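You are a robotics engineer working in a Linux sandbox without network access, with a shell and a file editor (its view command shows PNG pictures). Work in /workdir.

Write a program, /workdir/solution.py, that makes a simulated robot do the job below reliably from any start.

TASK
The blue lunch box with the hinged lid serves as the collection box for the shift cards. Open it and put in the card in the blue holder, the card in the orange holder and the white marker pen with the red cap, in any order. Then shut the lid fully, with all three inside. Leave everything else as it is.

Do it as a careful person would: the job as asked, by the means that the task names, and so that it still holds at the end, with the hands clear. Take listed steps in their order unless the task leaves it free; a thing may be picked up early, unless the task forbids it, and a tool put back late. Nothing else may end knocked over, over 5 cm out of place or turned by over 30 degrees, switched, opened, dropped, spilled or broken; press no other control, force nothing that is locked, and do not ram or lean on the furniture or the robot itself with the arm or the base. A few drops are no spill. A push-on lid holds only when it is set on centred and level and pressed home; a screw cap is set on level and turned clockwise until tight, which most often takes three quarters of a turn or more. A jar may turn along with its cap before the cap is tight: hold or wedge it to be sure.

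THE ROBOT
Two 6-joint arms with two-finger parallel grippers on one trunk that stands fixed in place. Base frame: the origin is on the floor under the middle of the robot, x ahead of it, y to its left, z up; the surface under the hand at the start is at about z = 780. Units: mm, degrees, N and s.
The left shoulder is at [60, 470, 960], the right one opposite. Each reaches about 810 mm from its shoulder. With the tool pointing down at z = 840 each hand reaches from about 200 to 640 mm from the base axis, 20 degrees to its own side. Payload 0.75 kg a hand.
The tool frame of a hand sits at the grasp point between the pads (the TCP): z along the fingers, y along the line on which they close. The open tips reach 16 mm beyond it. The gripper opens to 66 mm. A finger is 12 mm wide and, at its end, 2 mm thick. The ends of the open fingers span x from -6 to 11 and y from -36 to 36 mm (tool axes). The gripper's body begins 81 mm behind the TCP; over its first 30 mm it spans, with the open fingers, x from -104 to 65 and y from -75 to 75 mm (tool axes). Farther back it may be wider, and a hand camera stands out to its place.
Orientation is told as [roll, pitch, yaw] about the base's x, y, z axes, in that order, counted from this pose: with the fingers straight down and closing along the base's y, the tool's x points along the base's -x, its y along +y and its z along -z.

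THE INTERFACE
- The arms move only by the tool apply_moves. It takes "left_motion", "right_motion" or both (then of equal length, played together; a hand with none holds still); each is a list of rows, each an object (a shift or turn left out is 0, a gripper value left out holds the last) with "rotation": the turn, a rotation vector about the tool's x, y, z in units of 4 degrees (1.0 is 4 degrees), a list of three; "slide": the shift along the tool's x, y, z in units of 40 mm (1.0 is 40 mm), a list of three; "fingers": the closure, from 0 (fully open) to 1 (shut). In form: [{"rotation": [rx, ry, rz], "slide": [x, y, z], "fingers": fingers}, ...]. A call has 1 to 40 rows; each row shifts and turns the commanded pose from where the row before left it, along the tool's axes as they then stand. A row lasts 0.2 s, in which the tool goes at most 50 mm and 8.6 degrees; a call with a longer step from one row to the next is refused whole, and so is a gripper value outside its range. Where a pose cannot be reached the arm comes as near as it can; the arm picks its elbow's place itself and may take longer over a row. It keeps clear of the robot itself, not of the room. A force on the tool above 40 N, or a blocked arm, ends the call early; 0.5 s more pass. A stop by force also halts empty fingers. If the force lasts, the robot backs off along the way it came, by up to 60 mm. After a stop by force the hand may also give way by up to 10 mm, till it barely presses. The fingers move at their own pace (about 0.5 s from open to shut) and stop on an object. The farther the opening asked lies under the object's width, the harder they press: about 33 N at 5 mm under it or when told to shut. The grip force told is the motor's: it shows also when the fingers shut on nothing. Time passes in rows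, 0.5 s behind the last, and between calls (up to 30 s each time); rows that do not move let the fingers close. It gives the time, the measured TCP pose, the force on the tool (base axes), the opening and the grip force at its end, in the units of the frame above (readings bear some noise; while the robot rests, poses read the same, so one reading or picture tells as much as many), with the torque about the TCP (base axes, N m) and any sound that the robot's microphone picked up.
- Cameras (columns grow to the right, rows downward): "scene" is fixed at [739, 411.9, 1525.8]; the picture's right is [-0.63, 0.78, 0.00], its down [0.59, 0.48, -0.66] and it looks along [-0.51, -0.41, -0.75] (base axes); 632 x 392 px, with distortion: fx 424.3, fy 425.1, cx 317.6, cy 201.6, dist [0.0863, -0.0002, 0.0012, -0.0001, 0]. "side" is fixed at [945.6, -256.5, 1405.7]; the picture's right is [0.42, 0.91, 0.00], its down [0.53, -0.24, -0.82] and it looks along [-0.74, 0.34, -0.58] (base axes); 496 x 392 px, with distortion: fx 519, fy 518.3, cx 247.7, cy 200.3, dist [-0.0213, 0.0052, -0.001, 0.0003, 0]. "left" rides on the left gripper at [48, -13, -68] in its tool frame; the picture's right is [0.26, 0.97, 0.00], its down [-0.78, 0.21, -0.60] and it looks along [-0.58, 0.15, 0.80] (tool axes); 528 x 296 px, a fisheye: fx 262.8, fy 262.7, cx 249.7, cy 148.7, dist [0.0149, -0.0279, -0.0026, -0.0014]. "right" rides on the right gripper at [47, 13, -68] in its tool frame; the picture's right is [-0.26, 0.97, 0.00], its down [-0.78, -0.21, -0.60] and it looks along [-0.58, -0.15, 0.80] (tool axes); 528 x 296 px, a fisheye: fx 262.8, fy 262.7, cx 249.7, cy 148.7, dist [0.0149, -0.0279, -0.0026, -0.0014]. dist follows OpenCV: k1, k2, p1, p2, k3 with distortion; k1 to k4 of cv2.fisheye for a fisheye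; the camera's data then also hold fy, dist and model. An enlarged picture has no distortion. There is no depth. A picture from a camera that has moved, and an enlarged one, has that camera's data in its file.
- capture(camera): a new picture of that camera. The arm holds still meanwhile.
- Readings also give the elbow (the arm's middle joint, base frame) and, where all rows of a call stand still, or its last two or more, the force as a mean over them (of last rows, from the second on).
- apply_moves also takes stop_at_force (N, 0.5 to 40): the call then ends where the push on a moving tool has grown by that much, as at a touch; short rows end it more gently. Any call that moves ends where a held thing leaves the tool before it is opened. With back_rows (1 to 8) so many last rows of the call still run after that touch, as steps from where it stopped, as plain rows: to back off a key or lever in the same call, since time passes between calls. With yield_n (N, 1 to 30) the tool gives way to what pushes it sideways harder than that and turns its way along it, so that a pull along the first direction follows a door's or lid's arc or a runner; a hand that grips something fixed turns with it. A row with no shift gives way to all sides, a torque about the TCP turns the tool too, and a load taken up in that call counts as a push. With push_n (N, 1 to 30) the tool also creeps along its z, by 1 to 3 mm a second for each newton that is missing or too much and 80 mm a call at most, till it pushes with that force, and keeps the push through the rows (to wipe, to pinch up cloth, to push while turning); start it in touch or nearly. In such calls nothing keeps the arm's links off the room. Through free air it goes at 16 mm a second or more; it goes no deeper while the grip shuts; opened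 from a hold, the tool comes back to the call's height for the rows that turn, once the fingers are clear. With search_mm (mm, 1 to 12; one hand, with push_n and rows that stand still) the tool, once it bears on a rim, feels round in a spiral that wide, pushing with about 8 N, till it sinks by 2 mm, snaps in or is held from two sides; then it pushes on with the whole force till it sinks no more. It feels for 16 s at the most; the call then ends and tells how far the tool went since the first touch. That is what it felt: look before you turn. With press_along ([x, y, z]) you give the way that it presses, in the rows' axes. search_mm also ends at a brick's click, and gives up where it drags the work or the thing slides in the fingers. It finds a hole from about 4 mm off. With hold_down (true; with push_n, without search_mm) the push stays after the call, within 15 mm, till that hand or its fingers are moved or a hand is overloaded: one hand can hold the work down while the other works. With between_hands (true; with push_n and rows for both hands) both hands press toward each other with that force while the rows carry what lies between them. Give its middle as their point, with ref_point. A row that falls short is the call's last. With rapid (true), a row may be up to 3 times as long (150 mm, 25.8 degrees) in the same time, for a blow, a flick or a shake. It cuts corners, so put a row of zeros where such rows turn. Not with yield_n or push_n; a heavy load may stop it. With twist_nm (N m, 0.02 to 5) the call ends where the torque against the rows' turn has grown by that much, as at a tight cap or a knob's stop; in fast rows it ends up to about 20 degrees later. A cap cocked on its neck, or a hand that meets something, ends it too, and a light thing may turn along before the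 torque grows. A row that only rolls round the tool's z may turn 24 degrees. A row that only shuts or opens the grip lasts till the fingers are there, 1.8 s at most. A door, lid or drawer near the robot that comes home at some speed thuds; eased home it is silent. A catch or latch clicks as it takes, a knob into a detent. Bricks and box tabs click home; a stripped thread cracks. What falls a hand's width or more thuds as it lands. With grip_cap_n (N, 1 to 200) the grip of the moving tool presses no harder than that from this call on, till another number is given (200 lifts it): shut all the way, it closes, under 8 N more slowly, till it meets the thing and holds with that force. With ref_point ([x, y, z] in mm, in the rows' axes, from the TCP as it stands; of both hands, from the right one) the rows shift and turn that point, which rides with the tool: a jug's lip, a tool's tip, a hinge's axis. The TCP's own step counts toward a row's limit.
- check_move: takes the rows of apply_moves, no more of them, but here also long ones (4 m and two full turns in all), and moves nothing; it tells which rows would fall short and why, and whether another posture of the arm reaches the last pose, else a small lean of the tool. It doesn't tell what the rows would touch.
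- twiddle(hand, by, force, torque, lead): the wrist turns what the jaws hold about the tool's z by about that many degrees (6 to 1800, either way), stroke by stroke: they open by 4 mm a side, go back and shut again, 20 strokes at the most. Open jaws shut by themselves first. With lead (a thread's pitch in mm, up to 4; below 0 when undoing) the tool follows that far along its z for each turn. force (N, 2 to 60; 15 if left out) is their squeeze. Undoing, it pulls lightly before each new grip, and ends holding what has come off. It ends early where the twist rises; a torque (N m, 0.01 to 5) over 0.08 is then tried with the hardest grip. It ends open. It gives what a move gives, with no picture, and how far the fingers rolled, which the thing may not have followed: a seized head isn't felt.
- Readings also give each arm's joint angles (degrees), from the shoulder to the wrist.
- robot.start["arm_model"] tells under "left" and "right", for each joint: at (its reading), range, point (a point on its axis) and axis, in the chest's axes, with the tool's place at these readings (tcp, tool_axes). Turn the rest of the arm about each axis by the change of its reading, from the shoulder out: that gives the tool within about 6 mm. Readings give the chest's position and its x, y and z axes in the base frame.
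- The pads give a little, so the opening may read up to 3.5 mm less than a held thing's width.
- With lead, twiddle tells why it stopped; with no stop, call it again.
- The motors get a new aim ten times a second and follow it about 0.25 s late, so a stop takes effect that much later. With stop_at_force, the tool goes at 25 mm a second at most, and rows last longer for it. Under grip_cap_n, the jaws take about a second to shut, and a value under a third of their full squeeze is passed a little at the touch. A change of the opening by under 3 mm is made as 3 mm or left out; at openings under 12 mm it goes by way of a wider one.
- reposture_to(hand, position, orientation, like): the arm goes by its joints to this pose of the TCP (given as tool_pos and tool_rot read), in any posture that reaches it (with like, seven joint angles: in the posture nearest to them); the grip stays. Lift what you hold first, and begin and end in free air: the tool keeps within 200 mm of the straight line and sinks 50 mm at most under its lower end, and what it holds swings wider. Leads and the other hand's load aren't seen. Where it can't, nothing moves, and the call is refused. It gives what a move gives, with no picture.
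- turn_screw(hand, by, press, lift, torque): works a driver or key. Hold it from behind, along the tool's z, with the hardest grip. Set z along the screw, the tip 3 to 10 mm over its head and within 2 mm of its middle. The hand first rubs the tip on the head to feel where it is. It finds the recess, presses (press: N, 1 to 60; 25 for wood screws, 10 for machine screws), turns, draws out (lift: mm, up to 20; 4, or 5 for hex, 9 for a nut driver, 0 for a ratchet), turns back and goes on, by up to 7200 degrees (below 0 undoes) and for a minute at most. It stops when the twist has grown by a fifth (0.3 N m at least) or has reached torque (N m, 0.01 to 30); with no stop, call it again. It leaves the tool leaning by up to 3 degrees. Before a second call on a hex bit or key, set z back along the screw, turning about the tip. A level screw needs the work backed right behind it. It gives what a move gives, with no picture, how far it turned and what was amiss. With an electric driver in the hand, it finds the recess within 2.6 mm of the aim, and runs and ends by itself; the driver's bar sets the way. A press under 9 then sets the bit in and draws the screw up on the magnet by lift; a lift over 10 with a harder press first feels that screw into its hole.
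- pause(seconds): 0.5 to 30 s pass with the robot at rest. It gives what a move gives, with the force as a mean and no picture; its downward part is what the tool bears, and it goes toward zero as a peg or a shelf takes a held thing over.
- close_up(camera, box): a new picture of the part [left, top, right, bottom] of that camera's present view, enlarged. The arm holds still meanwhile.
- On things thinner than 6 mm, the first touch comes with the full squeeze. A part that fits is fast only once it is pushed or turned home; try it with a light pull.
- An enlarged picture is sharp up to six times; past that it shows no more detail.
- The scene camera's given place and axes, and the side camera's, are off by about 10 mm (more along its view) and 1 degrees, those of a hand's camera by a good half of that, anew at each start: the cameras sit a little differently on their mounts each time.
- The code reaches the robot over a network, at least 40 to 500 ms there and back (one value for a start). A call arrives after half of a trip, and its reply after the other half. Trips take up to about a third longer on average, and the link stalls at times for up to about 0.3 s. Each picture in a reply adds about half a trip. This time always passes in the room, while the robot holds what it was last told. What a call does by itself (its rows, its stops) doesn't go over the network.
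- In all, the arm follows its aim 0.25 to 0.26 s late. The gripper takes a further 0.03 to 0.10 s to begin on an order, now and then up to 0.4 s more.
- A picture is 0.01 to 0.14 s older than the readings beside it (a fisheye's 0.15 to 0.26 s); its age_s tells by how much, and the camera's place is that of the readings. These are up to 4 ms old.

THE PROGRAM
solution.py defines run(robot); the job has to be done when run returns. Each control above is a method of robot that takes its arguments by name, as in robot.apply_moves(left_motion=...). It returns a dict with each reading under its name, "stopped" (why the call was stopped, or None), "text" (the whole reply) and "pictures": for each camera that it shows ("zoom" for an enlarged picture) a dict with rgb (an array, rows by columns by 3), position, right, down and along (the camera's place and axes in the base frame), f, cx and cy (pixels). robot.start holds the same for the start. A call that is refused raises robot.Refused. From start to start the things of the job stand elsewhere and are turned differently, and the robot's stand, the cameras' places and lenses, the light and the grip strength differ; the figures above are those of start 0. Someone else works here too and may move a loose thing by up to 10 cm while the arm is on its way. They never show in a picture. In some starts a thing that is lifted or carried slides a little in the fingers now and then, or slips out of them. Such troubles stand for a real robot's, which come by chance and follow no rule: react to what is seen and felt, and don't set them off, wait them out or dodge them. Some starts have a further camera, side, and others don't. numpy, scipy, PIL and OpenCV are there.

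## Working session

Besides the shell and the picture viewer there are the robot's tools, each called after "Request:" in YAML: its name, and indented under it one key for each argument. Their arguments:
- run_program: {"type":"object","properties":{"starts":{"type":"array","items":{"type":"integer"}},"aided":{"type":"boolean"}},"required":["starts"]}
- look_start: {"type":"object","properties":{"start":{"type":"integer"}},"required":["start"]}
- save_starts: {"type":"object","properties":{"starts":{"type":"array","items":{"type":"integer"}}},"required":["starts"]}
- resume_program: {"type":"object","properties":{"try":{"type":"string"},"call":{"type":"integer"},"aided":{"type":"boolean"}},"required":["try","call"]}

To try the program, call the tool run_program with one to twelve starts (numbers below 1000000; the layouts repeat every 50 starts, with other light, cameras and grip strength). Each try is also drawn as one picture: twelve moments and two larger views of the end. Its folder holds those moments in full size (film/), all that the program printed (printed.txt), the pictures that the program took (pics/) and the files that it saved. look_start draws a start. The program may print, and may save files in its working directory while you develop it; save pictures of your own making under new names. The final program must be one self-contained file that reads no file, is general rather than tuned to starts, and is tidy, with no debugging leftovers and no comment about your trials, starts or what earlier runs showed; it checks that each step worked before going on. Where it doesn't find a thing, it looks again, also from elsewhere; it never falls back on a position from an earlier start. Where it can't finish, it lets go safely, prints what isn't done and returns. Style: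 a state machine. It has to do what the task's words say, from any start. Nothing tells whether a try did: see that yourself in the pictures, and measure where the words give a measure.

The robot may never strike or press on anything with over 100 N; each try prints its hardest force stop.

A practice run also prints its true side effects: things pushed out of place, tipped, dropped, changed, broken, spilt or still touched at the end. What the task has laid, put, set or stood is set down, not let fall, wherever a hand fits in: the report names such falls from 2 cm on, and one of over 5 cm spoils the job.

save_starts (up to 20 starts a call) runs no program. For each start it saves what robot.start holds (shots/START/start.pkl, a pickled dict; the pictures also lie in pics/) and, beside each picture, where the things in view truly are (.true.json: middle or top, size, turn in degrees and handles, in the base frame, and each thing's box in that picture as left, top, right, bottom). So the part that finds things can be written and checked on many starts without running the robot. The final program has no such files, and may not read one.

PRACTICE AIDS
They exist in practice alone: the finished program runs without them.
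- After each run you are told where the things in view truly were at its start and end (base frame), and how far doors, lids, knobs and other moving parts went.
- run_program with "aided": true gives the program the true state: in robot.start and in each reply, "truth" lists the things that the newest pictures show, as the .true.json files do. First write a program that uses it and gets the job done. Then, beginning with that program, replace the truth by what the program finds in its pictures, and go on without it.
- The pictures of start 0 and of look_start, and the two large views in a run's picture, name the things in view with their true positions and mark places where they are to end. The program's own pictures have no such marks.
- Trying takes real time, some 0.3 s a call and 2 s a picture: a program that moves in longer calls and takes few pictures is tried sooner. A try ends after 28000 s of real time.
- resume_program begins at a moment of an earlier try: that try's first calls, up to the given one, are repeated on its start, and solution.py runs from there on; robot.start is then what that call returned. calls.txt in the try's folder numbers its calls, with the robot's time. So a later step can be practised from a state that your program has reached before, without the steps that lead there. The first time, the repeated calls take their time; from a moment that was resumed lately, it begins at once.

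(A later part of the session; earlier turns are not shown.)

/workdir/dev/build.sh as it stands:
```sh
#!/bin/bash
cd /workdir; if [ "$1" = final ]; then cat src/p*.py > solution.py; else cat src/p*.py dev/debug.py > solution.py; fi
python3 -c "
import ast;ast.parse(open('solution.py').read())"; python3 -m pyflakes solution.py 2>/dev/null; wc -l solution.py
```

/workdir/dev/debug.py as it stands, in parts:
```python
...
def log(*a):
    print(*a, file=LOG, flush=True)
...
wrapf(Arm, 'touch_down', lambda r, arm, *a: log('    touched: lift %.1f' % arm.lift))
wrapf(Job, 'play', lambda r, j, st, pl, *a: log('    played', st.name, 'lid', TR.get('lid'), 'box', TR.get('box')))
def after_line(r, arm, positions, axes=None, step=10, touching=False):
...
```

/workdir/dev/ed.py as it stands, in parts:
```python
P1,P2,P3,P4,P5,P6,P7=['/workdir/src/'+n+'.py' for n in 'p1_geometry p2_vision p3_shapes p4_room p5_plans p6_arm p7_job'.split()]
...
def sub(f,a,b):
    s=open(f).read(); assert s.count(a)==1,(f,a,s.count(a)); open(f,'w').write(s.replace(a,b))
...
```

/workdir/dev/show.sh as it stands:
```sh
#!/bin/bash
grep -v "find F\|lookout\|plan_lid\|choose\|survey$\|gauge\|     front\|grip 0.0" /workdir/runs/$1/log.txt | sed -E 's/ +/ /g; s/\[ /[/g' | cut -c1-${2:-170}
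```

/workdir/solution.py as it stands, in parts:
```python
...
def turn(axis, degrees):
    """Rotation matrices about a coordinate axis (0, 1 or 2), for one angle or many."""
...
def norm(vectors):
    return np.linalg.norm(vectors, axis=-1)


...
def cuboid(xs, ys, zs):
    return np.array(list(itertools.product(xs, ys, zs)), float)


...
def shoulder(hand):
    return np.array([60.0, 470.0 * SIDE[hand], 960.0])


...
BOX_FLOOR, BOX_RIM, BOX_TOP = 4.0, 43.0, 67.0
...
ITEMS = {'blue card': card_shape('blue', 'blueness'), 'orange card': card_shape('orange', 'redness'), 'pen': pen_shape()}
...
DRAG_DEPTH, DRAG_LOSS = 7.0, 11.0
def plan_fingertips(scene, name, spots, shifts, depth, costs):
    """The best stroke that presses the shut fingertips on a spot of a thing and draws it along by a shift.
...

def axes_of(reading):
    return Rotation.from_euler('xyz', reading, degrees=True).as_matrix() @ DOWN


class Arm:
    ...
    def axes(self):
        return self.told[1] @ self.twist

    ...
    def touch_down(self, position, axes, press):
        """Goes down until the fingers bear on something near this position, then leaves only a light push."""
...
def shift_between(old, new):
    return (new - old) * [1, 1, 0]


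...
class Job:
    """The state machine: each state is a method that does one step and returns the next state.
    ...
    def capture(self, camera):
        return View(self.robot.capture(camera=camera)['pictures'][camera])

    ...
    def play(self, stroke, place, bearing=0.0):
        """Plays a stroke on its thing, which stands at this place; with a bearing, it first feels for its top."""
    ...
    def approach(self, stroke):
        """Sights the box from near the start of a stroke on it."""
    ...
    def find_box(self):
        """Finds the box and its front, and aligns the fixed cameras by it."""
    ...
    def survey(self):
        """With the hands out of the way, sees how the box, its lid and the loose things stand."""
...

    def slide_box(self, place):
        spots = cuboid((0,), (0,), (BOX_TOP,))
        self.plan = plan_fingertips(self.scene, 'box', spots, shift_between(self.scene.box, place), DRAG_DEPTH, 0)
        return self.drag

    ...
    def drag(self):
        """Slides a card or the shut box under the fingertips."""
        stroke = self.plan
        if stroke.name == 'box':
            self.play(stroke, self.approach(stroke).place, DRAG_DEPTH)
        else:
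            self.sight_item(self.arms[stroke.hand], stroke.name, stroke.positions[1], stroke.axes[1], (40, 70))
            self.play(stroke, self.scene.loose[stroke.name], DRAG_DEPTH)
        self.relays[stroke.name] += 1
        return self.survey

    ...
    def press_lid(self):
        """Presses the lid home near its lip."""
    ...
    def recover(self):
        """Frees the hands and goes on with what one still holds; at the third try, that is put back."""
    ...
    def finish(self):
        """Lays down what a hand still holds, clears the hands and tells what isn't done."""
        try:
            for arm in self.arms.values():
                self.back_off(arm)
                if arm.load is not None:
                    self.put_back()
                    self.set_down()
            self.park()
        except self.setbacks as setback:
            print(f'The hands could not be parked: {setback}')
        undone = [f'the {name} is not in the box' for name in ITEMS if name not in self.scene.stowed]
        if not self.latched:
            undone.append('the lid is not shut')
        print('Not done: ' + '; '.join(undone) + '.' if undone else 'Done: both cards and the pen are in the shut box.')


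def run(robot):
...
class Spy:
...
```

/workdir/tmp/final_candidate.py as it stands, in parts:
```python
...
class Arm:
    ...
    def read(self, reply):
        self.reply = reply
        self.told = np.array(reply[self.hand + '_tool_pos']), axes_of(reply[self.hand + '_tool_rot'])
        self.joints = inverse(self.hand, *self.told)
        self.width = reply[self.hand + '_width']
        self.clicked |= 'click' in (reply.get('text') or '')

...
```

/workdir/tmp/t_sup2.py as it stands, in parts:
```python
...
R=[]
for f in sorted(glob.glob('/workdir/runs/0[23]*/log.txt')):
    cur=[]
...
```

```bash
cd /workdir && awk '$1>=225 && $1<=300' runs/038_start44/calls.txt | awk '{printf "%s:%s:%s ", $1,$2,substr($4,1,4)}'; echo; ls runs/038_start44/pics | grep png | tr '\n' ' '
```

```text
225:658.8:appl 226:659.0:capt 227:659.4:capt 228:669.6:appl 229:676.0:appl 230:677.2:paus 231:677.4:capt 232:678.9:appl 233:687.7:appl 234:687.9:capt 235:688.3:capt 236:690.2:appl 237:691.4:appl 238:692.5:appl 239:694.4:appl 240:695.5:appl 241:704.3:appl 242:707.4:appl 243:709.9:appl 244:718.8:appl 245:722.1:appl 246:723.4:appl 247:723.6:capt 248:724.0:capt 249:734.2:appl 250:736.9:appl 251:738.1:paus 252:738.4:capt 253:739.9:appl 254:743.1:appl 255:743.4:capt 256:743.7:capt 257:745.7:appl 258:746.8:appl 259:747.9:appl 260:749.6:appl 261:750.7:appl 262:758.9:appl 263:761.6:appl 264:770.7:appl 265:774.6:appl 266:775.9:appl 267:776.1:capt 268:776.5:capt 269:787.1:appl 270:790.0:appl 271:791.2:paus 272:791.5:capt 273:793.0:appl 274:796.4:appl 275:796.6:capt 276:797.0:capt 277:799.2:appl 278:800.3:appl 279:801.4:appl 280:803.3:appl 281:804.4:appl 282:811.3:appl 283:814.2:appl 284:823.1:appl 285:827.0:appl 286:828.3:appl 287:828.5:capt 288:828.9:capt 289:839.6:appl 290:842.6:appl 291:843.8:paus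 292:844.0:capt 293:845.5:appl 294:849.1:appl 295:849.4:capt 296:849.8:capt 297:851.8:appl 298:852.9:appl 299:854.0:appl 300:856.1:appl 
000_left.png 000_right.png 000_scene.png 000_side.png 007_scene.png 008_side.png 009_zoom.png 010_zoom.png 015_right.png 019_scene.png 020_side.png 024_right.png 028_right.png 049_scene.png 050_side.png 055_right.png 059_scene.png 060_side.png 074_scene.png 075_side.png 079_left.png 082_left.png 100_scene.png 101_side.png 106_left.png 109_scene.png 110_side.png 120_scene.png 121_side.png 126_left.png 129_scene.png 130_side.png 140_scene.png 141_side.png 145_left.png 149_left.png 152_left.png 162_scene.png 163_side.png 169_left.png 173_scene.png 174_side.png 178_right.png 182_right.png 185_right.png 195_scene.png 196_side.png 202_right.png 206_scene.png 207_side.png 211_right.png 214_right.png 218_right.png 228_scene.png 229_side.png 236_right.png 240_scene.png 241_side.png 245_left.png 248_scene.png 249_side.png 257_scene.png 258_side.png 262_right.png 265_scene.png 266_side.png 278_scene.png 279_side.png 283_right.png 286_scene.png 287_side.png 298_scene.png 299_side.png 303_right.png 306_scene.png 307_side.png 318_scene.png 319_side.png 323_right.png 326_scene.png 327_side.png 338_scene.png 339_side.png 343_right.png 346_scene.png 347_side.png 358_scene.png 359_side.png 363_right.png 366_scene.png 367_side.png 378_scene.png 379_side.png 383_right.png 386_scene.png 387_side.png 398_scene.png 399_side.png 403_right.png 406_scene.png 407_side.png 418_scene.png 419_side.png 423_right.png 426_scene.png 427_side.png 438_scene.png 439_side.png 443_right.png 446_scene.png 447_side.png 458_scene.png 459_side.png 
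```

```bash
cd /workdir && cat > dev/dragtest.py <<'E'

class Restart:
    def __init__(s, r):
        s.r, s.Refused = r, r.Refused
        st = dict(r.pause(seconds=0.5)); pics = {}
        for cam in ('scene', 'side', 'left', 'right'):
            try: pics[cam] = r.capture(camera=cam)['pictures'][cam]
            except r.Refused: pass
        st['pictures'] = pics; s.start = st
    def __getattr__(s, k): return getattr(s.r, k)

def run(robot):
    j = Job(Spy(Restart(robot)))
    j.find_box(); j.scene.stowed = {n: np.zeros(3) for n in ITEMS}; j.survey()
    a, b = j.scene.box.copy(), j.scene.box + [92, -73, 0]
    for depth, goal in TESTS(a, b):
        before = TR['box'].copy(); shift = shift_between(j.scene.box, goal)
        st = plan_fingertips(j.scene, 'box', cuboid((0,), (0,), (BOX_TOP,)), shift, depth, 0)
        try: j.play(st, j.approach(st).place, depth)
        except Setback as e: print('setback', e); j.recover()
        j.survey()
        print('depth', depth, st.hand, 'aim', shift[:2], 'got', TR['box'] - before, 'lean', st.axes[2][:, 2].round(2).tolist(), st.axes[3][:, 2].round(2).tolist(), 'y', st.axes[2][:, 1].round(2).tolist())
TESTS = lambda a, b: [(7, b), (11, b), (11, a), (15, b), (15, a), (19, b), (19, a), (7, b)]
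E
dev/build.sh; cat dev/dragtest.py >> solution.py
```

```text
2083 solution.py
```

Request:
resume_program:
  try: "038_start44"
  call: 288
  aided: true

```text
start 44: the program ran to its end; ended at 1287 s after 170 calls; force stops 0; side effects: lunch box was pushed out of place; picture: runs/040_start44/film.png
truly, at the start (base frame, mm): second lunch box lid middle [533.0, -24.0, 847.0], turned to -0.0 degrees (shut 0.0, open 105.0); shift card holder middle [394.0, 139.0, 783.0], turned 108.0 degrees; shift card holder middle [477.0, -209.0, 783.0], turned 36.0 degrees; marker pen middle [365.0, -28.0, 789.0], turned -123.0 degrees; steel hob knob middle [349.0, -342.0, 792.0], turned 176.0 degrees; height gauge plunger middle [650.0, -260.0, 1004.0], slid to -0.0 (shut 0.0, open 60.0); height gauge set key middle [650.0, -231.0, 977.0], slid to -0.0 (shut 0.0, open 5.0); steel hob knob middle [401.0, -341.0, 792.0], turned -180.0 degrees; steel hob knob middle [448.0, -342.0, 792.0], turned -177.0 degrees; lunch box middle [530.0, -24.0, 801.0], turned 97.0 degrees; 20 mm gauge block middle [515.0, -300.0, 790.0], turned -176.0 degrees
truly, at the end (base frame, mm): second lunch box lid middle [472.0, 30.0, 847.0], turned to -0.0 degrees (shut 0.0, open 105.0); steel hob knob middle [349.0, -342.0, 792.0], turned 176.0 degrees; steel hob knob middle [401.0, -341.0, 792.0], turned -180.0 degrees; steel hob knob middle [448.0, -342.0, 792.0], turned -177.0 degrees
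truly, parts that move: second lunch box lid turns from 0 (shut) to 105 (open) degrees: -0 at the start, -0 to 105 on the way, -0 at the end; height gauge plunger slides from 0 (shut) to 60 (open) mm: -0 at the start, -0 to -0 on the way, -0 at the end; height gauge set key slides from 0 (shut) to 5 (open) mm: -0 at the start, -0 to -0 on the way, -0 at the end; main bench right drawer slides from 0 (shut) to 320 (open) mm: 0 at the start, 0 to 0 on the way, 0 at the end
depth 7 right aim [ 92. -73.] got [ 38.3 -28.3   4.6] lean [0.46, 0.26, -0.85] [0.46, 0.26, -0.85] y [0.5, -0.87, 0.0]
depth 11 right aim [ 53.9 -45.6] got [20.3 -7.9  1.8] lean [0.46, 0.26, -0.85] [0.46, 0.26, -0.85] y [0.5, -0.87, 0.0]
depth 11 right aim [-59.1  36.2] got [-41.6  28.5  -7. ] lean [0.46, 0.26, -0.85] [0.46, 0.26, -0.85] y [0.5, -0.87, 0.0]
depth 15 right aim [ 74.2 -65.4] got [ 63.  -44.6   1.1] lean [0.46, 0.26, -0.85] [0.46, 0.26, -0.85] y [0.5, -0.87, 0.0]
depth 15 right aim [-80.3  51.7] got [-68.  52.   0.] lean [0.46, 0.26, -0.85] [0.46, 0.26, -0.85] y [0.5, -0.87, 0.0]
depth 19 right aim [ 80.2 -72.7] got [ 85. -70.   0.] lean [0.46, 0.26, -0.85] [0.46, 0.26, -0.85] y [0.5, -0.87, 0.0]
depth 19 right aim [-96.7  69.8] got [-96.  76.   0.] lean [0.46, 0.26, -0.85] [0.46, 0.26, -0.85] y [0.5, -0.87, 0.0]
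depth 7 right aim [ 91.  -78.8] got [ 38.  -26.2   2.3] lean [0.46, 0.26, -0.85] [0.46, 0.26, -0.85] y [0.5, -0.87, 0.0]
```

```bash
cd /workdir && dev/show.sh 040_start44 190 | grep -v "find H\|GATE" | grep -E "line|touched|played|sight box" | head -70
```

```text
 sight box (sup 0.99, err, ([3.3, -0.8, 0.1])) twist [3.3 0.4 5. ] lift -0.7
 line right off [1.5 1.3 9.4] F [0.2, 5.0, 11.2] w 0.0
 line right off [1.6 1.4 7.1] F [-9.4, -20.8, 4.6] w 0.0
 touched: lift -5.1
 line right off [-2.5 5.6 6.2] F [-12.7, -9.2, 5.1] w 0.0
 line right off [0.9 -1. 2.2] F [-1.0, -0.5, -7.7] w 0.0
 played box lid -0.0 box [469.6 22.2 11.5]
 sight box (sup 0.99, err, ([2.5, 2.3, 0.3])) twist [3.9 1.2 5.4] lift -3.2
 line right off [0.9 0.5 7. ] F [3.6, 5.8, 10.2] w 0.0
 line right off [1.6 1.6 10.8] F [2.3, 3.2, 12.6] w 0.0
 touched: lift -5.2
 line right off [-2.6 8.6 10.1] F [-18.1, -14.8, 4.3] w 0.0
 line right off [-0.5 0.2 3.3] F [-2.1, -1.2, -8.1] w 0.0
 played box lid -0.0 box [489.9 14.3 13.3]
 sight box (sup 0.86, err, ([3.2, 0.2, 0. ])) twist [3.5 1.3 5.1] lift -1.8
 line right off [1.9 0.2 8.1] F [-0.6, -1.4, 10.3] w 0.0
 line right off [2.3 1.3 10.8] F [4.1, 6.9, 13.2] w 0.0
 touched: lift -4.9
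 line right off [8.2 -1.5 11.6] F [-8.5, -22.2, 5.1] w 0.0
 line right off [-0.6 0.8 1.4] F [1.6, 1.4, -7.1] w 0.0
 played box lid -0.0 box [448.3 42.8 6.3]
 sight box (sup 0.99, err, ([4.3, -0.4, -0.1])) twist [3.8 0.7 4.9] lift -2.0
 line right off [0. 0.9 8.2] F [-1.3, 0.2, 12.4] w 0.0
 line right off [1.6 2.6 14.9] F [-0.8, 1.2, 14.1] w 0.0
 touched: lift -5.2
 line right off [2.2 4.7 14. ] F [-13.0, -11.3, 9.3] w 0.0
 line right off [1.7 1.7 5.9] F [-1.2, -0.3, -8.3] w 0.0
 played box lid -0.0 box [511.3 -1.8 7.5]
 sight box (sup 0.99, err, ([2.8, 0.7, 0.1])) twist [3.6 1.3 5.1] lift -1.6
 line right off [1.2 3.3 8. ] F [9.3, 11.4, 11.4] w 0.0
 line right off [2.2 4.2 14.8] F [1.1, 2.2, 15.5] w 0.0
 touched: lift -4.6
 line right off [11.6 0.3 15.7] F [-4.6, -18.0, 7.8] w 0.0
 line right off [-0.5 1.4 1.8] F [-0.3, -1.6, -8.5] w 0.0
 played box lid -0.0 box [443.3 50.2 7.5]
 sight box (sup 0.99, err, ([3.5, -0.4, 0.1])) twist [3.8 0.7 5. ] lift -2.2
 line right off [1.5 2.7 7.8] F [6.7, 11.5, 11.8] w 0.0
 line right off [3. 5.1 18.9] F [4.1, 9.8, 15.1] w 0.0
 touched: lift -5.0
 line right off [2. 4.5 19.5] F [-6.4, -5.8, -0.1] w 0.0
 line right off [0.6 0.8 1.6] F [3.2, 2.9, -6.8] w 0.0
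 played box lid -0.0 box [528.3 -19.8 7.5]
 sight box (sup 0.98, err, ([1.7, 1.1, -0.1])) twist [3.4 1.5 5.2] lift -1.4
 line right off [1.8 1.8 8.1] F [4.9, 5.3, 10.5] w 0.0
 line right off [4.4 3.8 18.8] F [5.2, 6.4, 16.2] w 0.0
 touched: lift -4.5
 line right off [11.4 0.8 19.6] F [-3.7, -16.0, 8.1] w 0.0
 line right off [-0.7 1.9 0.3] F [0.2, -2.1, -8.4] w 0.0
 played box lid -0.0 box [432.3 56.2 7.5]
 sight box (sup 0.99, err, ([3.8, -0.6, 0.1])) twist [3.8 0.5 4.9] lift -2.2
 line right off [2.1 1.5 7.9] F [4.5, 9.4, 11.1] w 0.0
 line right off [2.1 1.4 7. ] F [9.1, 14.0, 10.9] w 0.0
 touched: lift -5.1
 line right off [0.2 3.9 6.3] F [-15.8, -14.6, 2.8] w 0.0
 line right off [1.4 -0.5 2.8] F [-1.9, -1.4, -8.8] w 0.0
 played box lid -0.0 box [470.3 30.1 9.7]
```

```bash
cd /workdir && cat dev/ed.py && grep -n "DRAG_DEPTH\|bearing\|\.home\|plan_fingertips" src/*.py dev/*.py | cut -c1-200
```

```text
P1,P2,P3,P4,P5,P6,P7=['/workdir/src/'+n+'.py' for n in 'p1_geometry p2_vision p3_shapes p4_room p5_plans p6_arm p7_job'.split()]
D='/workdir/dev/debug.py'
def sub(f,a,b):
    s=open(f).read(); assert s.count(a)==1,(f,a,s.count(a)); open(f,'w').write(s.replace(a,b))
def between(f,a,b,new):
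    s=open(f).read(); i=s.index(a); j=s.index(b,i) if b else len(s); open(f,'w').write(s[:i]+new+s[j:])
src/p5_plans.py:322:DRAG_DEPTH, DRAG_LOSS = 7.0, 11.0
src/p5_plans.py:325:def plan_fingertips(scene, name, spots, shifts, depth, costs):
src/p5_plans.py:369:    return plan_fingertips(scene, name, spots, shifts[best], DRAG_DEPTH, costs[best])
src/p7_job.py:44:        self.home = self.berth = self.plan = self.error_at_box = self.wedged = None
src/p7_job.py:147:    def play(self, stroke, place, bearing=0.0):
src/p7_job.py:148:        """Plays a stroke on its thing, which stands at this place; with a bearing, it first feels for its top."""
src/p7_job.py:159:        if bearing:
src/p7_job.py:160:            arm.touch_down(positions[2] + bearing * Z, axes[2], bearing)
src/p7_job.py:207:        self.home = scene.box
src/p7_job.py:283:                self.home = self.home + shift
src/p7_job.py:361:            if norm(shift_between(scene.box, self.home)) > 28:
src/p7_job.py:362:                return self.slide_box(self.home)
src/p7_job.py:414:        self.plan = plan_fingertips(self.scene, 'box', spots, shift_between(self.scene.box, place), DRAG_DEPTH, 0)
src/p7_job.py:423:            self.play(stroke, self.approach(stroke).place, DRAG_DEPTH)
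src/p7_job.py:426:            self.play(stroke, self.scene.loose[stroke.name], DRAG_DEPTH)
src/p7_job.py:558:        stroke = plan_fingertips(self.scene, 'box', spots, np.zeros(3), 10 + 3 * self.presses, norm(spots - spots[0]) / 100)
src/p7_job.py:572:            stroke = plan_fingertips(scene, 'box', spot + start * inward, length * turn(2, scene.box[2]) @ inward, depth, 0)
src/p7_job.py:610:        return self.find_box if self.home is None else self.survey
dev/debug.py:102:            sc = j.scene; log('    =', 'open' if sc.lid_open else 'shut', TR.get('lid'), 'box', sc.box, terr('box', sc.box), 'home', j.home, 'front %.2f' % j.front, {n[:1]: p.round().
dev/dragtest.py:18:        st = plan_fingertips(j.scene, 'box', cuboid((0,), (0,), (BOX_TOP,)), shift, depth, 0)
dev/t_d.py:17:    p=plan_fingertips(sc,n,6*Z,s[None],7,0); print(s[:2],round(p.cost,1),p.axes[0][:,2],p.axes[-1][:,2], inverse('left',p.positions,p.axes)[[2,3]].ravel())
dev/t_plan.py:21:    if norm(b-sc.box)>1: line+=' drag %.1f'%plan_fingertips(sc,'box',BOX_TOP*Z,b-sc.box,8,0).cost
```

```bash
cd /workdir && python3 - <<'E'
import sys; sys.path.insert(0,'dev')
from ed import *
sub(P5,"DRAG_DEPTH, DRAG_LOSS = 7.0, 11.0","DRAG_LOSS = 11.0")
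sub(P5,'''def plan_fingertips(scene, name, spots, shifts, depth, costs):
    """The best stroke that presses the shut fingertips on a spot of a thing and draws it along by a shift.
''','''def plan_fingertips(scene, name, spots, shifts, costs=0.0, depth=0.0):
    """The best stroke that sets the shut fingertips on a spot of a thing, or a depth below it, and draws them by a shift.
''')
sub(P5,"shifts[best], DRAG_DEPTH, costs[best])","shifts[best], costs[best])")
sub(P6,'''def axes_of(reading):''','''def press_depth(hand, positions, push):
    """How far under a surface the soft arm must be told to go, to bear on it with about this push (N)."""
    return np.minimum(5 + push * (norm((positions - shoulder(hand))[:, :2]) / 460) ** 2, 25)


def axes_of(reading):''')
sub(P7,'''    def play(self, stroke, place, bearing=0.0):
        """Plays a stroke on its thing, which stands at this place; with a bearing, it first feels for its top."""''',
'''    def play(self, stroke, place, push=0.0):
        """Plays a stroke on its thing, which stands at this place; with a push (N), it feels for its top and bears on it."""''')
sub(P7,'''        if bearing:
            arm.touch_down(positions[2] + bearing * Z, axes[2], bearing)
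''','''        if push:
            depths = press_depth(stroke.hand, positions[2:-1], push)
            arm.touch_down(positions[2], axes[2], depths[0])
            positions[2:-1, 2] -= depths
''')
sub(P7,'''        spots = cuboid((0,), (0,), (BOX_TOP,))
        self.plan = plan_fingertips(self.scene, 'box', spots, shift_between(self.scene.box, place), DRAG_DEPTH, 0)
''','''        self.plan = plan_fingertips(self.scene, 'box', BOX_TOP * Z, shift_between(self.scene.box, place))
''')
sub(P7,'''"""Slides a card or the shut box under the fingertips."""''','''"""Slides a card or the shut box under the fingertips, which press harder on the box with each stroke."""''')
sub(P7,"self.play(stroke, self.approach(stroke).place, DRAG_DEPTH)","self.play(stroke, self.approach(stroke).place, push=7 + self.relays['box'])")
sub(P7,"self.play(stroke, self.scene.loose[stroke.name], DRAG_DEPTH)","self.play(stroke, self.scene.loose[stroke.name], push=1.3)")
sub(P7,'''np.zeros(3), 10 + 3 * self.presses, norm(spots - spots[0]) / 100)
        self.play(stroke, self.approach(stroke).place)''','''np.zeros(3), norm(spots - spots[0]) / 100)
        self.play(stroke, self.approach(stroke).place, push=4 + 3 * self.presses)''')
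sub(P7,"length * turn(2, scene.box[2]) @ inward, depth, 0)","length * turn(2, scene.box[2]) @ inward, depth=depth)")
sub(P7,'''            if norm(shift_between(scene.box, self.home)) > 28:
                return self.slide_box(self.home)
            return self.finish
''','''            return self.slide_box(self.home) if self.box_is_astray() else self.finish
''')
sub(P7,'''    def slide_box(self, place):''','''    def box_is_astray(self):
        return self.home is not None and norm(shift_between(self.scene.box, self.home)) > 28

    def slide_box(self, place):''')
sub(P7,'''            undone.append('the lid is not shut')
''','''            undone.append('the lid is not shut')
        if self.box_is_astray():
            undone.append('the box is not back in its place')
''')
E
cat > dev/dragtest2.py <<'E'

class Restart:
    def __init__(s, r):
        s.r, s.Refused = r, r.Refused
        st = dict(r.pause(seconds=0.5)); pics = {}
        for cam in ('scene', 'side', 'left', 'right'):
            try: pics[cam] = r.capture(camera=cam)['pictures'][cam]
            except r.Refused: pass
        st['pictures'] = pics; s.start = st
    def __getattr__(s, k): return getattr(s.r, k)

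def run(robot):
    j = Job(Spy(Restart(robot)))
    j.find_box(); j.scene.stowed = {n: np.zeros(3) for n in ITEMS}; j.survey()
    for n, goal in [(0, (530, -24)), (0, (350, 100)), (0, (330, -100)), (4, (440, -120)), (4, (330, 120)), (2, (520, 120)), (8, (340, 130)), (8, (450, 0)), (0, (530, -24))]:
        before = TR['box'].copy(); goal = np.array([*goal, 0.]); shift = shift_between(j.scene.box, goal)
        j.relays['box'] = n; j.slide_box(goal); st = j.plan
        try: j.drag()
        except Setback as e: print('setback', e); j.recover()
        j.survey()
        print('n', n, st.hand, 'depths', press_depth(st.hand, st.positions[2:4], 7 + n), 'aim', shift[:2], 'got', TR['box'] - before, 'lean', st.axes[2][:, 2].round(2).tolist(), st.axes[3][:, 2].round(2).tolist())
    j.press_lid(); j.survey(); j.press_lid(); j.survey(); print(TR['box']); j.finish()
E
dev/build.sh; cat dev/dragtest2.py >> solution.py
```

```text
2092 solution.py
```

Request:
resume_program:
  try: "038_start44"
  call: 288
  aided: true

```text
start 44: the program crashed; ended at 893 s after 31 calls; force stops 0; side effects: none; picture: runs/041_start44/film.png
truly, at the start (base frame, mm): second lunch box lid middle [533.0, -24.0, 847.0], turned to -0.0 degrees (shut 0.0, open 105.0); shift card holder middle [394.0, 139.0, 783.0], turned 108.0 degrees; shift card holder middle [477.0, -209.0, 783.0], turned 36.0 degrees; marker pen middle [365.0, -28.0, 789.0], turned -123.0 degrees; steel hob knob middle [349.0, -342.0, 792.0], turned 176.0 degrees; height gauge plunger middle [650.0, -260.0, 1004.0], slid to -0.0 (shut 0.0, open 60.0); height gauge set key middle [650.0, -231.0, 977.0], slid to -0.0 (shut 0.0, open 5.0); steel hob knob middle [401.0, -341.0, 792.0],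 turned -180.0 degrees; steel hob knob middle [448.0, -342.0, 792.0], turned -177.0 degrees; lunch box middle [530.0, -24.0, 801.0], turned 97.0 degrees; 20 mm gauge block middle [515.0, -300.0, 790.0], turned -176.0 degrees
truly, at the end (base frame, mm): second lunch box lid middle [542.0, -6.0, 847.0], turned to -0.0 degrees (shut 0.0, open 105.0); lunch box top [540.0, -7.0, 784.0], turned 98.0 degrees; lunch box middle [540.0, -7.0, 801.0], turned 98.0 degrees; drilled valve casting middle [652.0, -88.0, 792.0], turned 180.0 degrees; height gauge set key middle [650.0, -231.0, 977.0], slid to -0.0 (shut 0.0, open 5.0); drilled valve casting middle [727.0, -89.0, 792.0], turned 180.0 degrees; height gauge plunger middle [650.0, -260.0, 1004.0], slid to -0.0 (shut 0.0, open 60.0); main bench right drawer middle [570.0, 114.0, 666.0], slid to 0.0 (shut 0.0, open 320.0); 20 mm gauge block middle [515.0, -300.0, 790.0], turned -176.0 degrees; drilled valve casting middle [802.0, -91.0, 792.0], turned 180.0 degrees; steel hob knob middle [448.0, -342.0, 792.0], turned -177.0 degrees; steel hob knob middle [401.0, -341.0, 792.0], turned -180.0 degrees; steel hob knob middle [349.0, -342.0, 792.0], turned 176.0 degrees
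truly, parts that move: second lunch box lid turns from 0 (shut) to 105 (open) degrees: -0 at the start, -0 to -0 on the way, -0 at the end; height gauge plunger slides from 0 (shut) to 60 (open) mm: -0 at the start, -0 to -0 on the way, -0 at the end; height gauge set key slides from 0 (shut) to 5 (open) mm: -0 at the start, -0 to -0 on the way, -0 at the end; main bench right drawer slides from 0 (shut) to 320 (open) mm: 0 at the start, 0 to 0 on the way, 0 at the end
Traceback (most recent call last):
  File "solution.py", line 2110, in run
    try: j.drag()
         ~~~~~~^^
  File "solution.py", line 2082, in new
    try: r = old(j)
             ~~~^^^
  File "solution.py", line 1775, in drag
    self.play(stroke, self.approach(stroke).place, push=7 + self.relays['box'])
    ~~~~~~~~~^^^^^^^^^^^^^^^^^^^^^^^^^^^^^^^^^^^^^^^^^^^^^^^^^^^^^^^^^^^^^^^^^^
  File "solution.py", line 2023, in new
    r = old(*a, **k); after(r, *a, **k); return r
                      ~~~~~^^^^^^^^^^^^
TypeError: <lambda>() got an unexpected keyword argument 'push'
```

```bash
cd /workdir && sed -i "s/lambda r, j, st, pl, \*a: log('    played'/lambda r, j, st, pl, *a, **k: log('    played'/" dev/debug.py && dev/build.sh; cat dev/dragtest2.py >> solution.py
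```

```text
2092 solution.py
```

Request:
resume_program:
  try: "038_start44"
  call: 288
  aided: true

```text
start 44: the program ran to its end; ended at 1470 s after 242 calls; force stops 0; side effects: none; picture: runs/042_start44/film.png
truly, at the start (base frame, mm): second lunch box lid middle [533.0, -24.0, 847.0], turned to -0.0 degrees (shut 0.0, open 105.0); shift card holder middle [394.0, 139.0, 783.0], turned 108.0 degrees; shift card holder middle [477.0, -209.0, 783.0], turned 36.0 degrees; marker pen middle [365.0, -28.0, 789.0], turned -123.0 degrees; steel hob knob middle [349.0, -342.0, 792.0], turned 176.0 degrees; height gauge plunger middle [650.0, -260.0, 1004.0], slid to -0.0 (shut 0.0, open 60.0); height gauge set key middle [650.0, -231.0, 977.0], slid to -0.0 (shut 0.0, open 5.0); steel hob knob middle [401.0, -341.0, 792.0], turned -180.0 degrees; steel hob knob middle [448.0, -342.0, 792.0], turned -177.0 degrees; lunch box middle [530.0, -24.0, 801.0], turned 97.0 degrees; 20 mm gauge block middle [515.0, -300.0, 790.0], turned -176.0 degrees
truly, at the end (base frame, mm): second lunch box lid middle [555.0, -3.0, 847.0], turned to -0.0 degrees (shut 0.0, open 105.0); lunch box top [553.0, -4.0, 784.0], turned 112.0 degrees; steel hob knob middle [349.0, -342.0, 792.0], turned 176.0 degrees; steel hob knob middle [401.0, -341.0, 792.0], turned -180.0 degrees; steel hob knob middle [448.0, -342.0, 792.0], turned -177.0 degrees
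truly, parts that move: second lunch box lid turns from 0 (shut) to 105 (open) degrees: -0 at the start, -0 to -0 on the way, -0 at the end; height gauge plunger slides from 0 (shut) to 60 (open) mm: -0 at the start, -0 to -0 on the way, -0 at the end; height gauge set key slides from 0 (shut) to 5 (open) mm: -0 at the start, -0 to -0 on the way, -0 at the end; main bench right drawer slides from 0 (shut) to 320 (open) mm: 0 at the start, 0 to 0 on the way, 0 at the end
n 0 right depths [17.7 18.6] aim [106.6 -65.9] got [108.3 -56.9   5.7] lean [0.46, 0.26, -0.85] [0.46, 0.26, -0.85]
n 0 right depths [18.8 18.2] aim [-180.9  114.3] got [-172.7  122.4    1.2] lean [0.26, 0.46, -0.85] [0.26, 0.46, -0.85]
n 0 left depths [12.  18.1] aim [ -29.7 -207.2] got [ -21. -217.    0.] lean [-0.0, -0.53, -0.85] [-0.0, -0.53, -0.85]
n 4 right depths [15.7 19.1] aim [101.6 -10.9] got [111.   -2.6   1.1] lean [0.0, 0.0, -1.0] [0.0, 0.0, -1.0]
n 4 right depths [19. 25.] aim [-119.1  232.3] got [-115.7  249.4    1.3] lean [0.26, 0.46, -0.85] [0.26, 0.46, -0.85]
n 2 left depths [12.7 19.4] aim [186.4 -17.2] got [195. -30.   0.] lean [0.15, -0.27, -0.95] [0.15, -0.27, -0.95]
n 8 left depths [25.  17.9] aim [-188.5   22.3] got [-184.    19.4    1.1] lean [0.27, -0.15, -0.95] [0.27, -0.15, -0.95]
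setback the left arm fell short
n 8 left depths [18.5 25. ] aim [ 105.2 -126.4] got [ 117.3 -136.     0.2] lean [-0.0, -0.53, -0.85] [-0.0, -0.53, -0.85]
n 0 right depths [16.9 18.7] aim [ 68.  -15.3] got [74.9 -8.3  4.9] lean [0.46, 0.26, -0.85] [0.46, 0.26, -0.85]
[552.3  -4.   22.4]
Not done: the lid is not shut; the box is not back in its place.
```

```bash
cd /workdir && dev/show.sh 042_start44 190 | grep -v "find H\|GATE" | grep -E "line|played|\] " | awk 'NR<=200' | grep -v "F \[[-0-9., ]*-[789]\.[0-9]\]" | cut -c1-110
```

```text
[0 14s] find_box
 = shut -0.0 box [423.4 41.9 7.1] [-7.9 -8.6 0.2] home [423.4 41.9 7.1] front 0.50 {} []
 = shut -0.0 box [423.4 41.9 7.1] [-7.8 -8.6 0.1] home [423.4 41.9 7.1] front 0.50 {} ['blue card', 'orange ca
[12 47s] drag box right 0.2 
 sight box (sup 0.65, err, ([0.6, -4.5, 0.1])) twist [0.4 -2.9 1.7] lift 3.5
 line right off [2.5 3.1 13.5] F [0.7, 1.5, 12.3] w 0.0
 line right off [3.3 4.8 17.6] F [0.9, 1.9, 16.1] w 0.0
 line right off [-2.8 11.8 17.3] F [-13.5, -9.6, 8.6] w 0.0
 played box lid -0.0 box [539.6 -6.4 12.7]
 = shut -0.0 box [530.9 -14.3 12.6] [-8.7 -8. -0. ] home [423.4 41.9 7.1] front 0.50 {} ['blue card', 'orange 
[33 91s] drag box right 0.2 
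 sight box (sup 1.00, err, ([-1.8, 0.8, -0. ])) twist [3.2 -0.5 4.5] lift 3.9
 line right off [1.5 2.1 8.3] F [7.5, 5.5, 12.0] w 0.0
 line right off [3.4 4. 19.2] F [-8.7, -8.4, 13.1] w 0.0
 line right off [14.8 2.5 19. ] F [-3.3, -15.7, 9.4] w 0.0
 played box lid -0.0 box [366.9 116. 13.9]
 = shut -0.0 box [359.7 107.2 13.8] [-7.1 -8.9 -0.1] home [423.4 41.9 7.1] front 0.50 {} ['blue card', 'orange
[55 146s] drag box left 0.2 
 sight box (sup 0.93, err, ([0.2, -3.9, -0.1])) twist [-2.9 -1.9 -4.4] lift -9.9
 line left off [1.5 -0.9 6.4] F [0.3, 1.2, 11.4] w 0.0
 line left off [2.4 -2.4 11.7] F [-5.9, 8.0, 13.9] w 0.0
 line left off [7. -3.2 22.2] F [-7.0, 18.0, 12.2] w 0.0
 played box lid -0.0 box [345.9 -101. 13.9]
 = shut -0.0 box [338.4 -109.1 13.7] [-7.4 -8.1 -0.2] home [423.4 41.9 7.1] front 0.50 {} ['blue card', 'orang
[73 189s] drag box right 0.0 
 sight box (sup 0.73, err, ([6.7, 0. , -0.2])) twist [6.4 -2.9 2.1] lift -1.3
 line right off [1.6 1.1 9.6] F [2.6, 5.9, 20.3] w 0.0
 line right off [2.7 3. 16.2] F [3.5, 5.3, 26.7] w 0.0
 line right off [-3. 10.1 20.2] F [-17.9, -12.4, 13.2] w 0.0
 played box lid -0.0 box [456.9 -103.5 15. ]
 = shut -0.0 box [449.1 -112.3 14.7] [-7.8 -8.8 -0.3] home [423.4 41.9 7.1] front 0.50 {} ['blue card', 'orang
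[92 228s] drag box right 0.2 
 sight box (sup 0.79, err, ([-7.4, -3.1, -0.3])) twist [-0.3 0. 5.9] lift 2.4
 line right off [2.2 0.2 8.3] F [-4.0, -4.4, 12.3] w 0.0
 line right off [5.5 3.2 19. ] F [-0.2, -0.5, 19.1] w 0.0
 line right off [14.8 1.6 23.5] F [-4.2, -21.0, 12.8] w 0.0
 played box lid -0.0 box [341.2 145.9 16.3]
 = shut -0.0 box [333.6 137.2 16.3] [-7.5 -8.7 -0. ] home [423.4 41.9 7.1] front 0.50 {} ['blue card', 'orange
[112 271s] drag box left 0.1 
 sight box (sup 0.83, err, ([4.2, -11.1, -0. ])) twist [-1.1 0.5 -5. ] lift -9.0
 line left off [1.1 -1.5 7.5] F [-1.3, -0.3, 17.8] w 0.0
 line left off [2.5 -2.9 13. ] F [-4.3, 6.8, 20.3] w 0.0
 line left off [-1.1 -8.2 20. ] F [-18.9, 8.6, 12.3] w 0.0
 played box lid -0.0 box [536.2 115.9 16.3]
 = shut -0.0 box [528.5 107.7 16.6] [-7.6 -8.2 0.3] home [423.4 41.9 7.1] front 0.50 {} ['blue card', 'orange 
[131 314s] drag box left 0.1 
 sight box (sup 0.89, err, ([-1.2, -3.8, 0.3])) twist [1.7 -1.7 -4.7] lift -8.8
 line left off [0.1 -0.9 7.7] F [6.6, -5.0, 15.7] w 0.0
 line left off [3.8 -2.8 24.8] F [-4.1, 0.1, 24.6] w 0.0
 line left off [7.1 -4.7 17.5] F [11.2, -9.6, 9.1] w 0.0
 played box lid -0.0 box [352.2 135.3 17.4]
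 = shut -0.0 box [344.8 126.4 17.2] [-7.3 -8.9 -0.2] home [423.4 41.9 7.1] front 0.50 {} ['blue card', 'orange
[152 358s] drag box left 0.2 
 sight box (sup 0.97, err, ([2.9, -3.1, -0.2])) twist [-2.5 -1.8 -4. ] lift -9.5
 line left off [1.6 -2. 6.2] F [-0.2, 3.4, 12.9] w 0.0
 line left off [4.5 -5.9 18.1] F [-3.6, 6.4, 24.3] w 0.0
[164 381s] recover
 line left off [4.2 1.4 -1.1] F [13.1, -12.2, -5.1] w 0.0
 = shut -0.0 box [462. -8.7 17.5] [-7.4 -8. -0. ] home [423.4 41.9 7.1] front 0.50 {} ['blue card', 'orange ca
[173 396s] drag box right 0.2 
 sight box (sup 0.85, err, ([2.9, 0.2, -0. ])) twist [3.6 1. 5. ] lift -0.7
 line right off [2.8 1.7 9.4] F [2.4, 2.7, 11.8] w 0.0
 line right off [3.9 3.3 17.1] F [5.5, 7.6, 16.3] w 0.0
 line right off [-2.4 8.7 18.3] F [-19.0, -15.0, 8.3] w 0.0
 played box lid -0.0 box [544.3 -9. 22.4]
 = shut -0.0 box [537.1 -17.7 22.3] [-7.3 -8.7 -0.1] home [423.4 41.9 7.1] front 0.50 {} ['blue card', 'orange
[193 437s] press_lid
 sight box (sup 0.91, err, ([4. , 1.9, -0.1])) twist [3.3 1.6 5.1] lift -2.4
 line right off [0.8 1.4 6.8] F [-3.5, -2.8, 7.1] w 0.0
 line right off [3.2 3. 20.1] F [-3.8, -1.6, 13.6] w 0.0
 line right off [3.2 2.9 20.3] F [-13.1, -14.4, 7.1] w 0.0
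 played box lid -0.0 box [548.3 -7. 22.4]
 = shut -0.0 box [540.4 -15.5 22.5] [-7.9 -8.5 0. ] home [423.4 41.9 7.1] front 0.50 {} ['blue card', 'orange 
[214 478s] press_lid
 sight box (sup 0.92, err, ([3.2, 1.3, 0. ])) twist [3. 1.3 5.1] lift -2.0
 line right off [0.8 1.1 7.3] F [2.2, 3.3, 8.5] w 0.0
 line right off [4.6 4.5 24.7] F [4.4, 4.6, 15.4] w 0.0
 line right off [4.8 4.5 24.6] F [-5.1, -5.7, 11.5] w 0.0
 played box lid -0.0 box [552.3 -4. 22.4]
 = shut -0.0 box [544.6 -12. 22.4] [-7.7 -7.9 -0. ] home [423.4 41.9 7.1] front 0.50 {} ['blue card', 'orange 
[235 518s] finish
```

```bash
cd /workdir && python3 - <<'E'
import sys; sys.path.insert(0,'dev')
from ed import *
sub(P6,"/ 460) ** 2, 25)","/ 460) ** 2, 22)")
sub(P7,"push=7 + self.relays['box'])","push=9)")
sub(P7,'''"""Slides a card or the shut box under the fingertips, which press harder on the box with each stroke."""''','''"""Slides a card or the shut box under the fingertips."""''')
import glob,re
out=[]
for f in sorted(glob.glob('runs/0[23]*/log.txt')):
    t=open(f).read()
    m=re.findall(r'= (?:shut|open) \S+ box \[\s*(\S+)\s+(\S+)\s+(\S+?)\s*\].*?home \[\s*(\S+)\s+(\S+)\s+(\S+?)\s*\]',t)
    if m:
        d=[(float(x[2])-float(x[5])+90)%180-90 for x in m]
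        out.append((round(abs(d[-1]),1),round(max(map(abs,d)),1),f.split('/')[1],len(re.findall(r'drag box',t))))
out.sort(reverse=True); print(len(out)); print(*out[:22],sep='\n')
E
```

```text
101
(35.8, 37.4, '030_start51', 1)
(29.9, 38.5, '022_start7', 2)
(12.5, 12.8, '024_start12', 0)
(11.3, 11.3, '039_start49', 4)
(8.0, 8.0, '028_start64', 2)
(7.3, 7.3, '036_start177', 2)
(7.1, 7.1, '025_start27', 2)
(6.2, 6.2, '034_start104', 2)
(5.0, 7.1, '020_start26', 2)
(5.0, 5.0, '025_start30', 2)
(4.7, 4.7, '039_start44', 5)
(4.1, 6.4, '031_start101', 2)
(4.1, 4.1, '020_start3', 0)
(4.0, 4.6, '029_start69', 1)
(3.7, 3.7, '024_start16', 4)
(3.6, 3.6, '034_start103', 0)
(3.2, 3.2, '037_start189', 2)
(3.2, 3.2, '025_start39', 1)
(3.1, 3.2, '025_start18', 0)
(3.1, 3.1, '025_start12', 0)
(2.9, 2.9, '035_start162', 0)
(2.8, 2.8, '025_start31', 0)
```

```bash
cd /workdir && for r in 030_start51 022_start7 024_start12; do echo == $r; cat runs/$r/printed.txt | cut -c1-200 | head -12; dev/show.sh $r 130 | grep -E "^\[| = " | cut -c1-95 | awk '/^\[/{s=$0} / = /{print s " |" $0}' | head -30; done
```

```text
== 030_start51
Setback in stow: injected
Setback in stow: injected
Setback in stow: injected
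Done: both cards and the pen are in the shut box.
{'open_lid': 1, 'aim': 3, 'pick': 3, 'stow': 3, 'recover': 3, 'clear_rim': 5, 'shut_lid': 1, 'drag': 1} {'blue card': 0, 'orange card': 0, 'pen': 0} 543s
[0 0s] find_box | = shut -0.0 box [382.9 27.4 181.4] [-9.1 -4.2 0.3] home [382.9 27.4 1.4] front 0.86 {} []
[0 0s] find_box | = shut -0.0 box [383. 27.5 181.4] [-9. -4.1 0.2] home [382.9 27.4 1.4] front 0.86 {'b': [519.0
[16 53s] open_lid | = open 105.0 box [396. 27.4 180.4] [-7. -5.9 -0.2] home [382.9 27.4 1.4] front 1.06 {'b': [518
[61 168s] recover | = open 105.0 box [396. 27.4 180.3] [-7. -5.9 -0.3] home [382.9 27.4 1.4] front 1.06 {'o': [361
[70 182s] clear_rim | = open 105.0 box [395.7 27.2 180.2] [-7.3 -6.1 -0.4] home [382.9 27.4 1.4] front 1.06 {'o': [3
[105 248s] recover | = open 105.0 box [395.8 27.4 180.2] [-7.2 -5.9 -0.4] home [382.9 27.4 1.4] front 1.06 {'p': [2
[114 263s] clear_rim | = open 105.0 box [395.9 27.5 180.3] [-7.1 -5.8 -0.3] home [382.9 27.4 1.4] front 1.06 {'p': [2
[151 343s] recover | = open 105.0 box [396.5 33.8 178.6] [-6.5 -6.6 -0.2] home [382.9 27.4 1.4] front 1.06 {} ['blu
[159 358s] clear_rim | = open 105.0 box [427.7 39.5 164. ] [-7.2 -8.4 0.3] home [382.9 27.4 1.4] front 1.06 {} ['blue
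[176 401s] clear_rim | = open 105.0 box [462.2 46.9 144. ] [-5.9 -6.9 -2. ] home [382.9 27.4 1.4] front 1.06 {} ['blu
[194 441s] clear_rim | = open 105.0 box [461.6 47.6 144.5] [-6.5 -6.2 -1.5] home [382.9 27.4 1.4] front 1.06 {} ['blu
[202 462s] shut_lid | = shut -0.0 box [458.9 50.4 146.1] [-9.1 -4.3 0.1] home [382.9 27.4 1.4] front 1.06 {} ['blue 
[218 505s] drag box left 0.1  | = shut -0.0 box [385.7 26.4 145.6] [-9.1 -5.1 0.4] home [382.9 27.4 1.4] front 1.06 {} ['blue 
== 022_start7
Setback in press_lid: the box is not where it was
Setback in press_lid: the box is not where it was
Setback in drag: the box is not where it was
Done: both cards and the pen are in the shut box.
{'open_lid': 1, 'aim': 3, 'pick': 3, 'stow': 3, 'shut_lid': 1, 'press_lid': 3, 'recover': 3, 'drag': 2, ('moved', 'box'): 1} 567s
[0 0s] find_box | = shut -0.0 box [390.2 19.1 180.5] [-4.8 9.1 0.5] home [390.2 19.1 0.5] front 0.67 {} []
[0 0s] find_box | = shut -0.0 box [390.4 19.1 180.6] [-4.6 9.1 0.6] home [390.2 19.1 0.5] front 0.67 {'b': [248.
[16 58s] open_lid | = open 105.0 box [402.5 19.2 179.4] [-3.5 8.5 -0. ] home [390.2 19.1 0.5] front 0.82 {'b': [24
[46 174s] stow blue card left 0.0 [0. 0. 0.] True | = open 105.0 box [402.4 19.3 179.3] [-3.6 8.6 -0.2] home [390.2 19.1 0.5] front 0.82 {'o': [38
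[78 276s] stow orange card right 0.1 [10. 0. 0.] True | = open 105.0 box [402.5 19.2 179.3] [-3.5 8.5 -0.1] home [390.2 19.1 0.5] front 0.82 {'p': [24
[110 356s] stow pen right 0.2 [15. 0. 0.] True | = open 105.0 box [401.8 19.2 179.4] [-4.2 8.5 -0. ] home [390.2 19.1 0.5] front 0.82 {} ['blue
[125 388s] shut_lid | = shut 105.0 box [345.6 8.3 218.3] [99.7 100.6 0.7] home [390.2 19.1 0.5] front 0.82 {} ['blue
[141 443s] recover | = shut 105.0 box [346.2 9.4 219. ] [100.3 101.8 1.4] home [390.2 19.1 0.5] front 0.82 {} ['blu
[149 465s] recover | = shut 105.0 box [345.4 8.4 218.4] [99.4 100.7 0.7] home [390.2 19.1 0.5] front 0.82 {} ['blue
[154 478s] press_lid | = shut 105.0 box [346.7 9.2 218.6] [100.8 101.5 1. ] home [390.2 19.1 0.5] front 0.82 {} ['blu
[172 518s] recover | = shut 105.0 box [346. 8.3 218.3] [100.1 100.6 0.6] home [390.2 19.1 0.5] front 0.82 {} ['blue
[177 531s] drag box left 0.1  | = shut 105.0 box [381.7 21.8 210.4] [112.2 80.1 2.3] home [390.2 19.1 0.5] front 0.82 {} ['blu
== 024_start12
Setback in open_lid: the box is not where it was
Setback in open_lid: the box is not where it was
Setback in open_lid: the box is not where it was
Setback in open_lid: the box is not where it was
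Setback in open_lid: the box is not where it was
Setback in open_lid: the box is not where it was
Setback in open_lid: the box is not where it was
Giving up: too many tries at open_lid.
Not done: the blue card is not in the box; the orange card is not in the box; the pen is not in the box.
{'pick': 1, 'set_down': 1, ('moved', 'blue card'): 1, 'open_lid': 8, 'recover': 7} 278s
[0 0s] find_box | = shut -0.0 box [532.6 169.1 269.9] [-0.9 3.1 2.8] home [532.6 169.1 89.9] front 0.89 {} []
[0 0s] find_box | = shut -0.0 box [534.5 172.3 259.4] [1.1 6.3 -7.7] home [532.6 169.1 89.9] front 0.89 {'b': [4
[28 71s] set_down blue card left 0.0 [0. 0. 0.] False | = shut -0.0 box [534.8 172.7 258.3] [1.4 6.7 -8.9] home [532.6 169.1 89.9] front 0.89 {'o': [2
[38 100s] recover | = shut -0.0 box [534.8 172.7 257.8] [1.4 6.7 -9.3] home [532.6 169.1 89.9] front 0.89 {'o': [2
[47 132s] recover | = shut -0.0 box [534.9 172.7 258.2] [1.4 6.7 -8.9] home [532.6 169.1 89.9] front 0.89 {'o': [2
[56 156s] recover | = shut -0.0 box [534.8 172.7 258.2] [1.4 6.7 -9. ] home [532.6 169.1 89.9] front 0.89 {'o': [2
[65 184s] recover | = shut -0.0 box [534.7 172.6 258.5] [1.3 6.6 -8.6] home [532.6 169.1 89.9] front 0.89 {'o': [2
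[74 209s] recover | = shut -0.0 box [535. 172.9 257.1] [1.6 6.9 -10. ] home [532.6 169.1 89.9] front 0.89 {'o': [2
[83 235s] recover | = shut -0.0 box [534.9 172.9 257.4] [1.5 6.9 -9.8] home [532.6 169.1 89.9] front 0.89 {'o': [2
[93 260s] recover | = shut -0.0 box [534.9 172.9 257.4] [1.5 6.9 -9.8] home [532.6 169.1 89.9] front 0.89 {'o': [2
```

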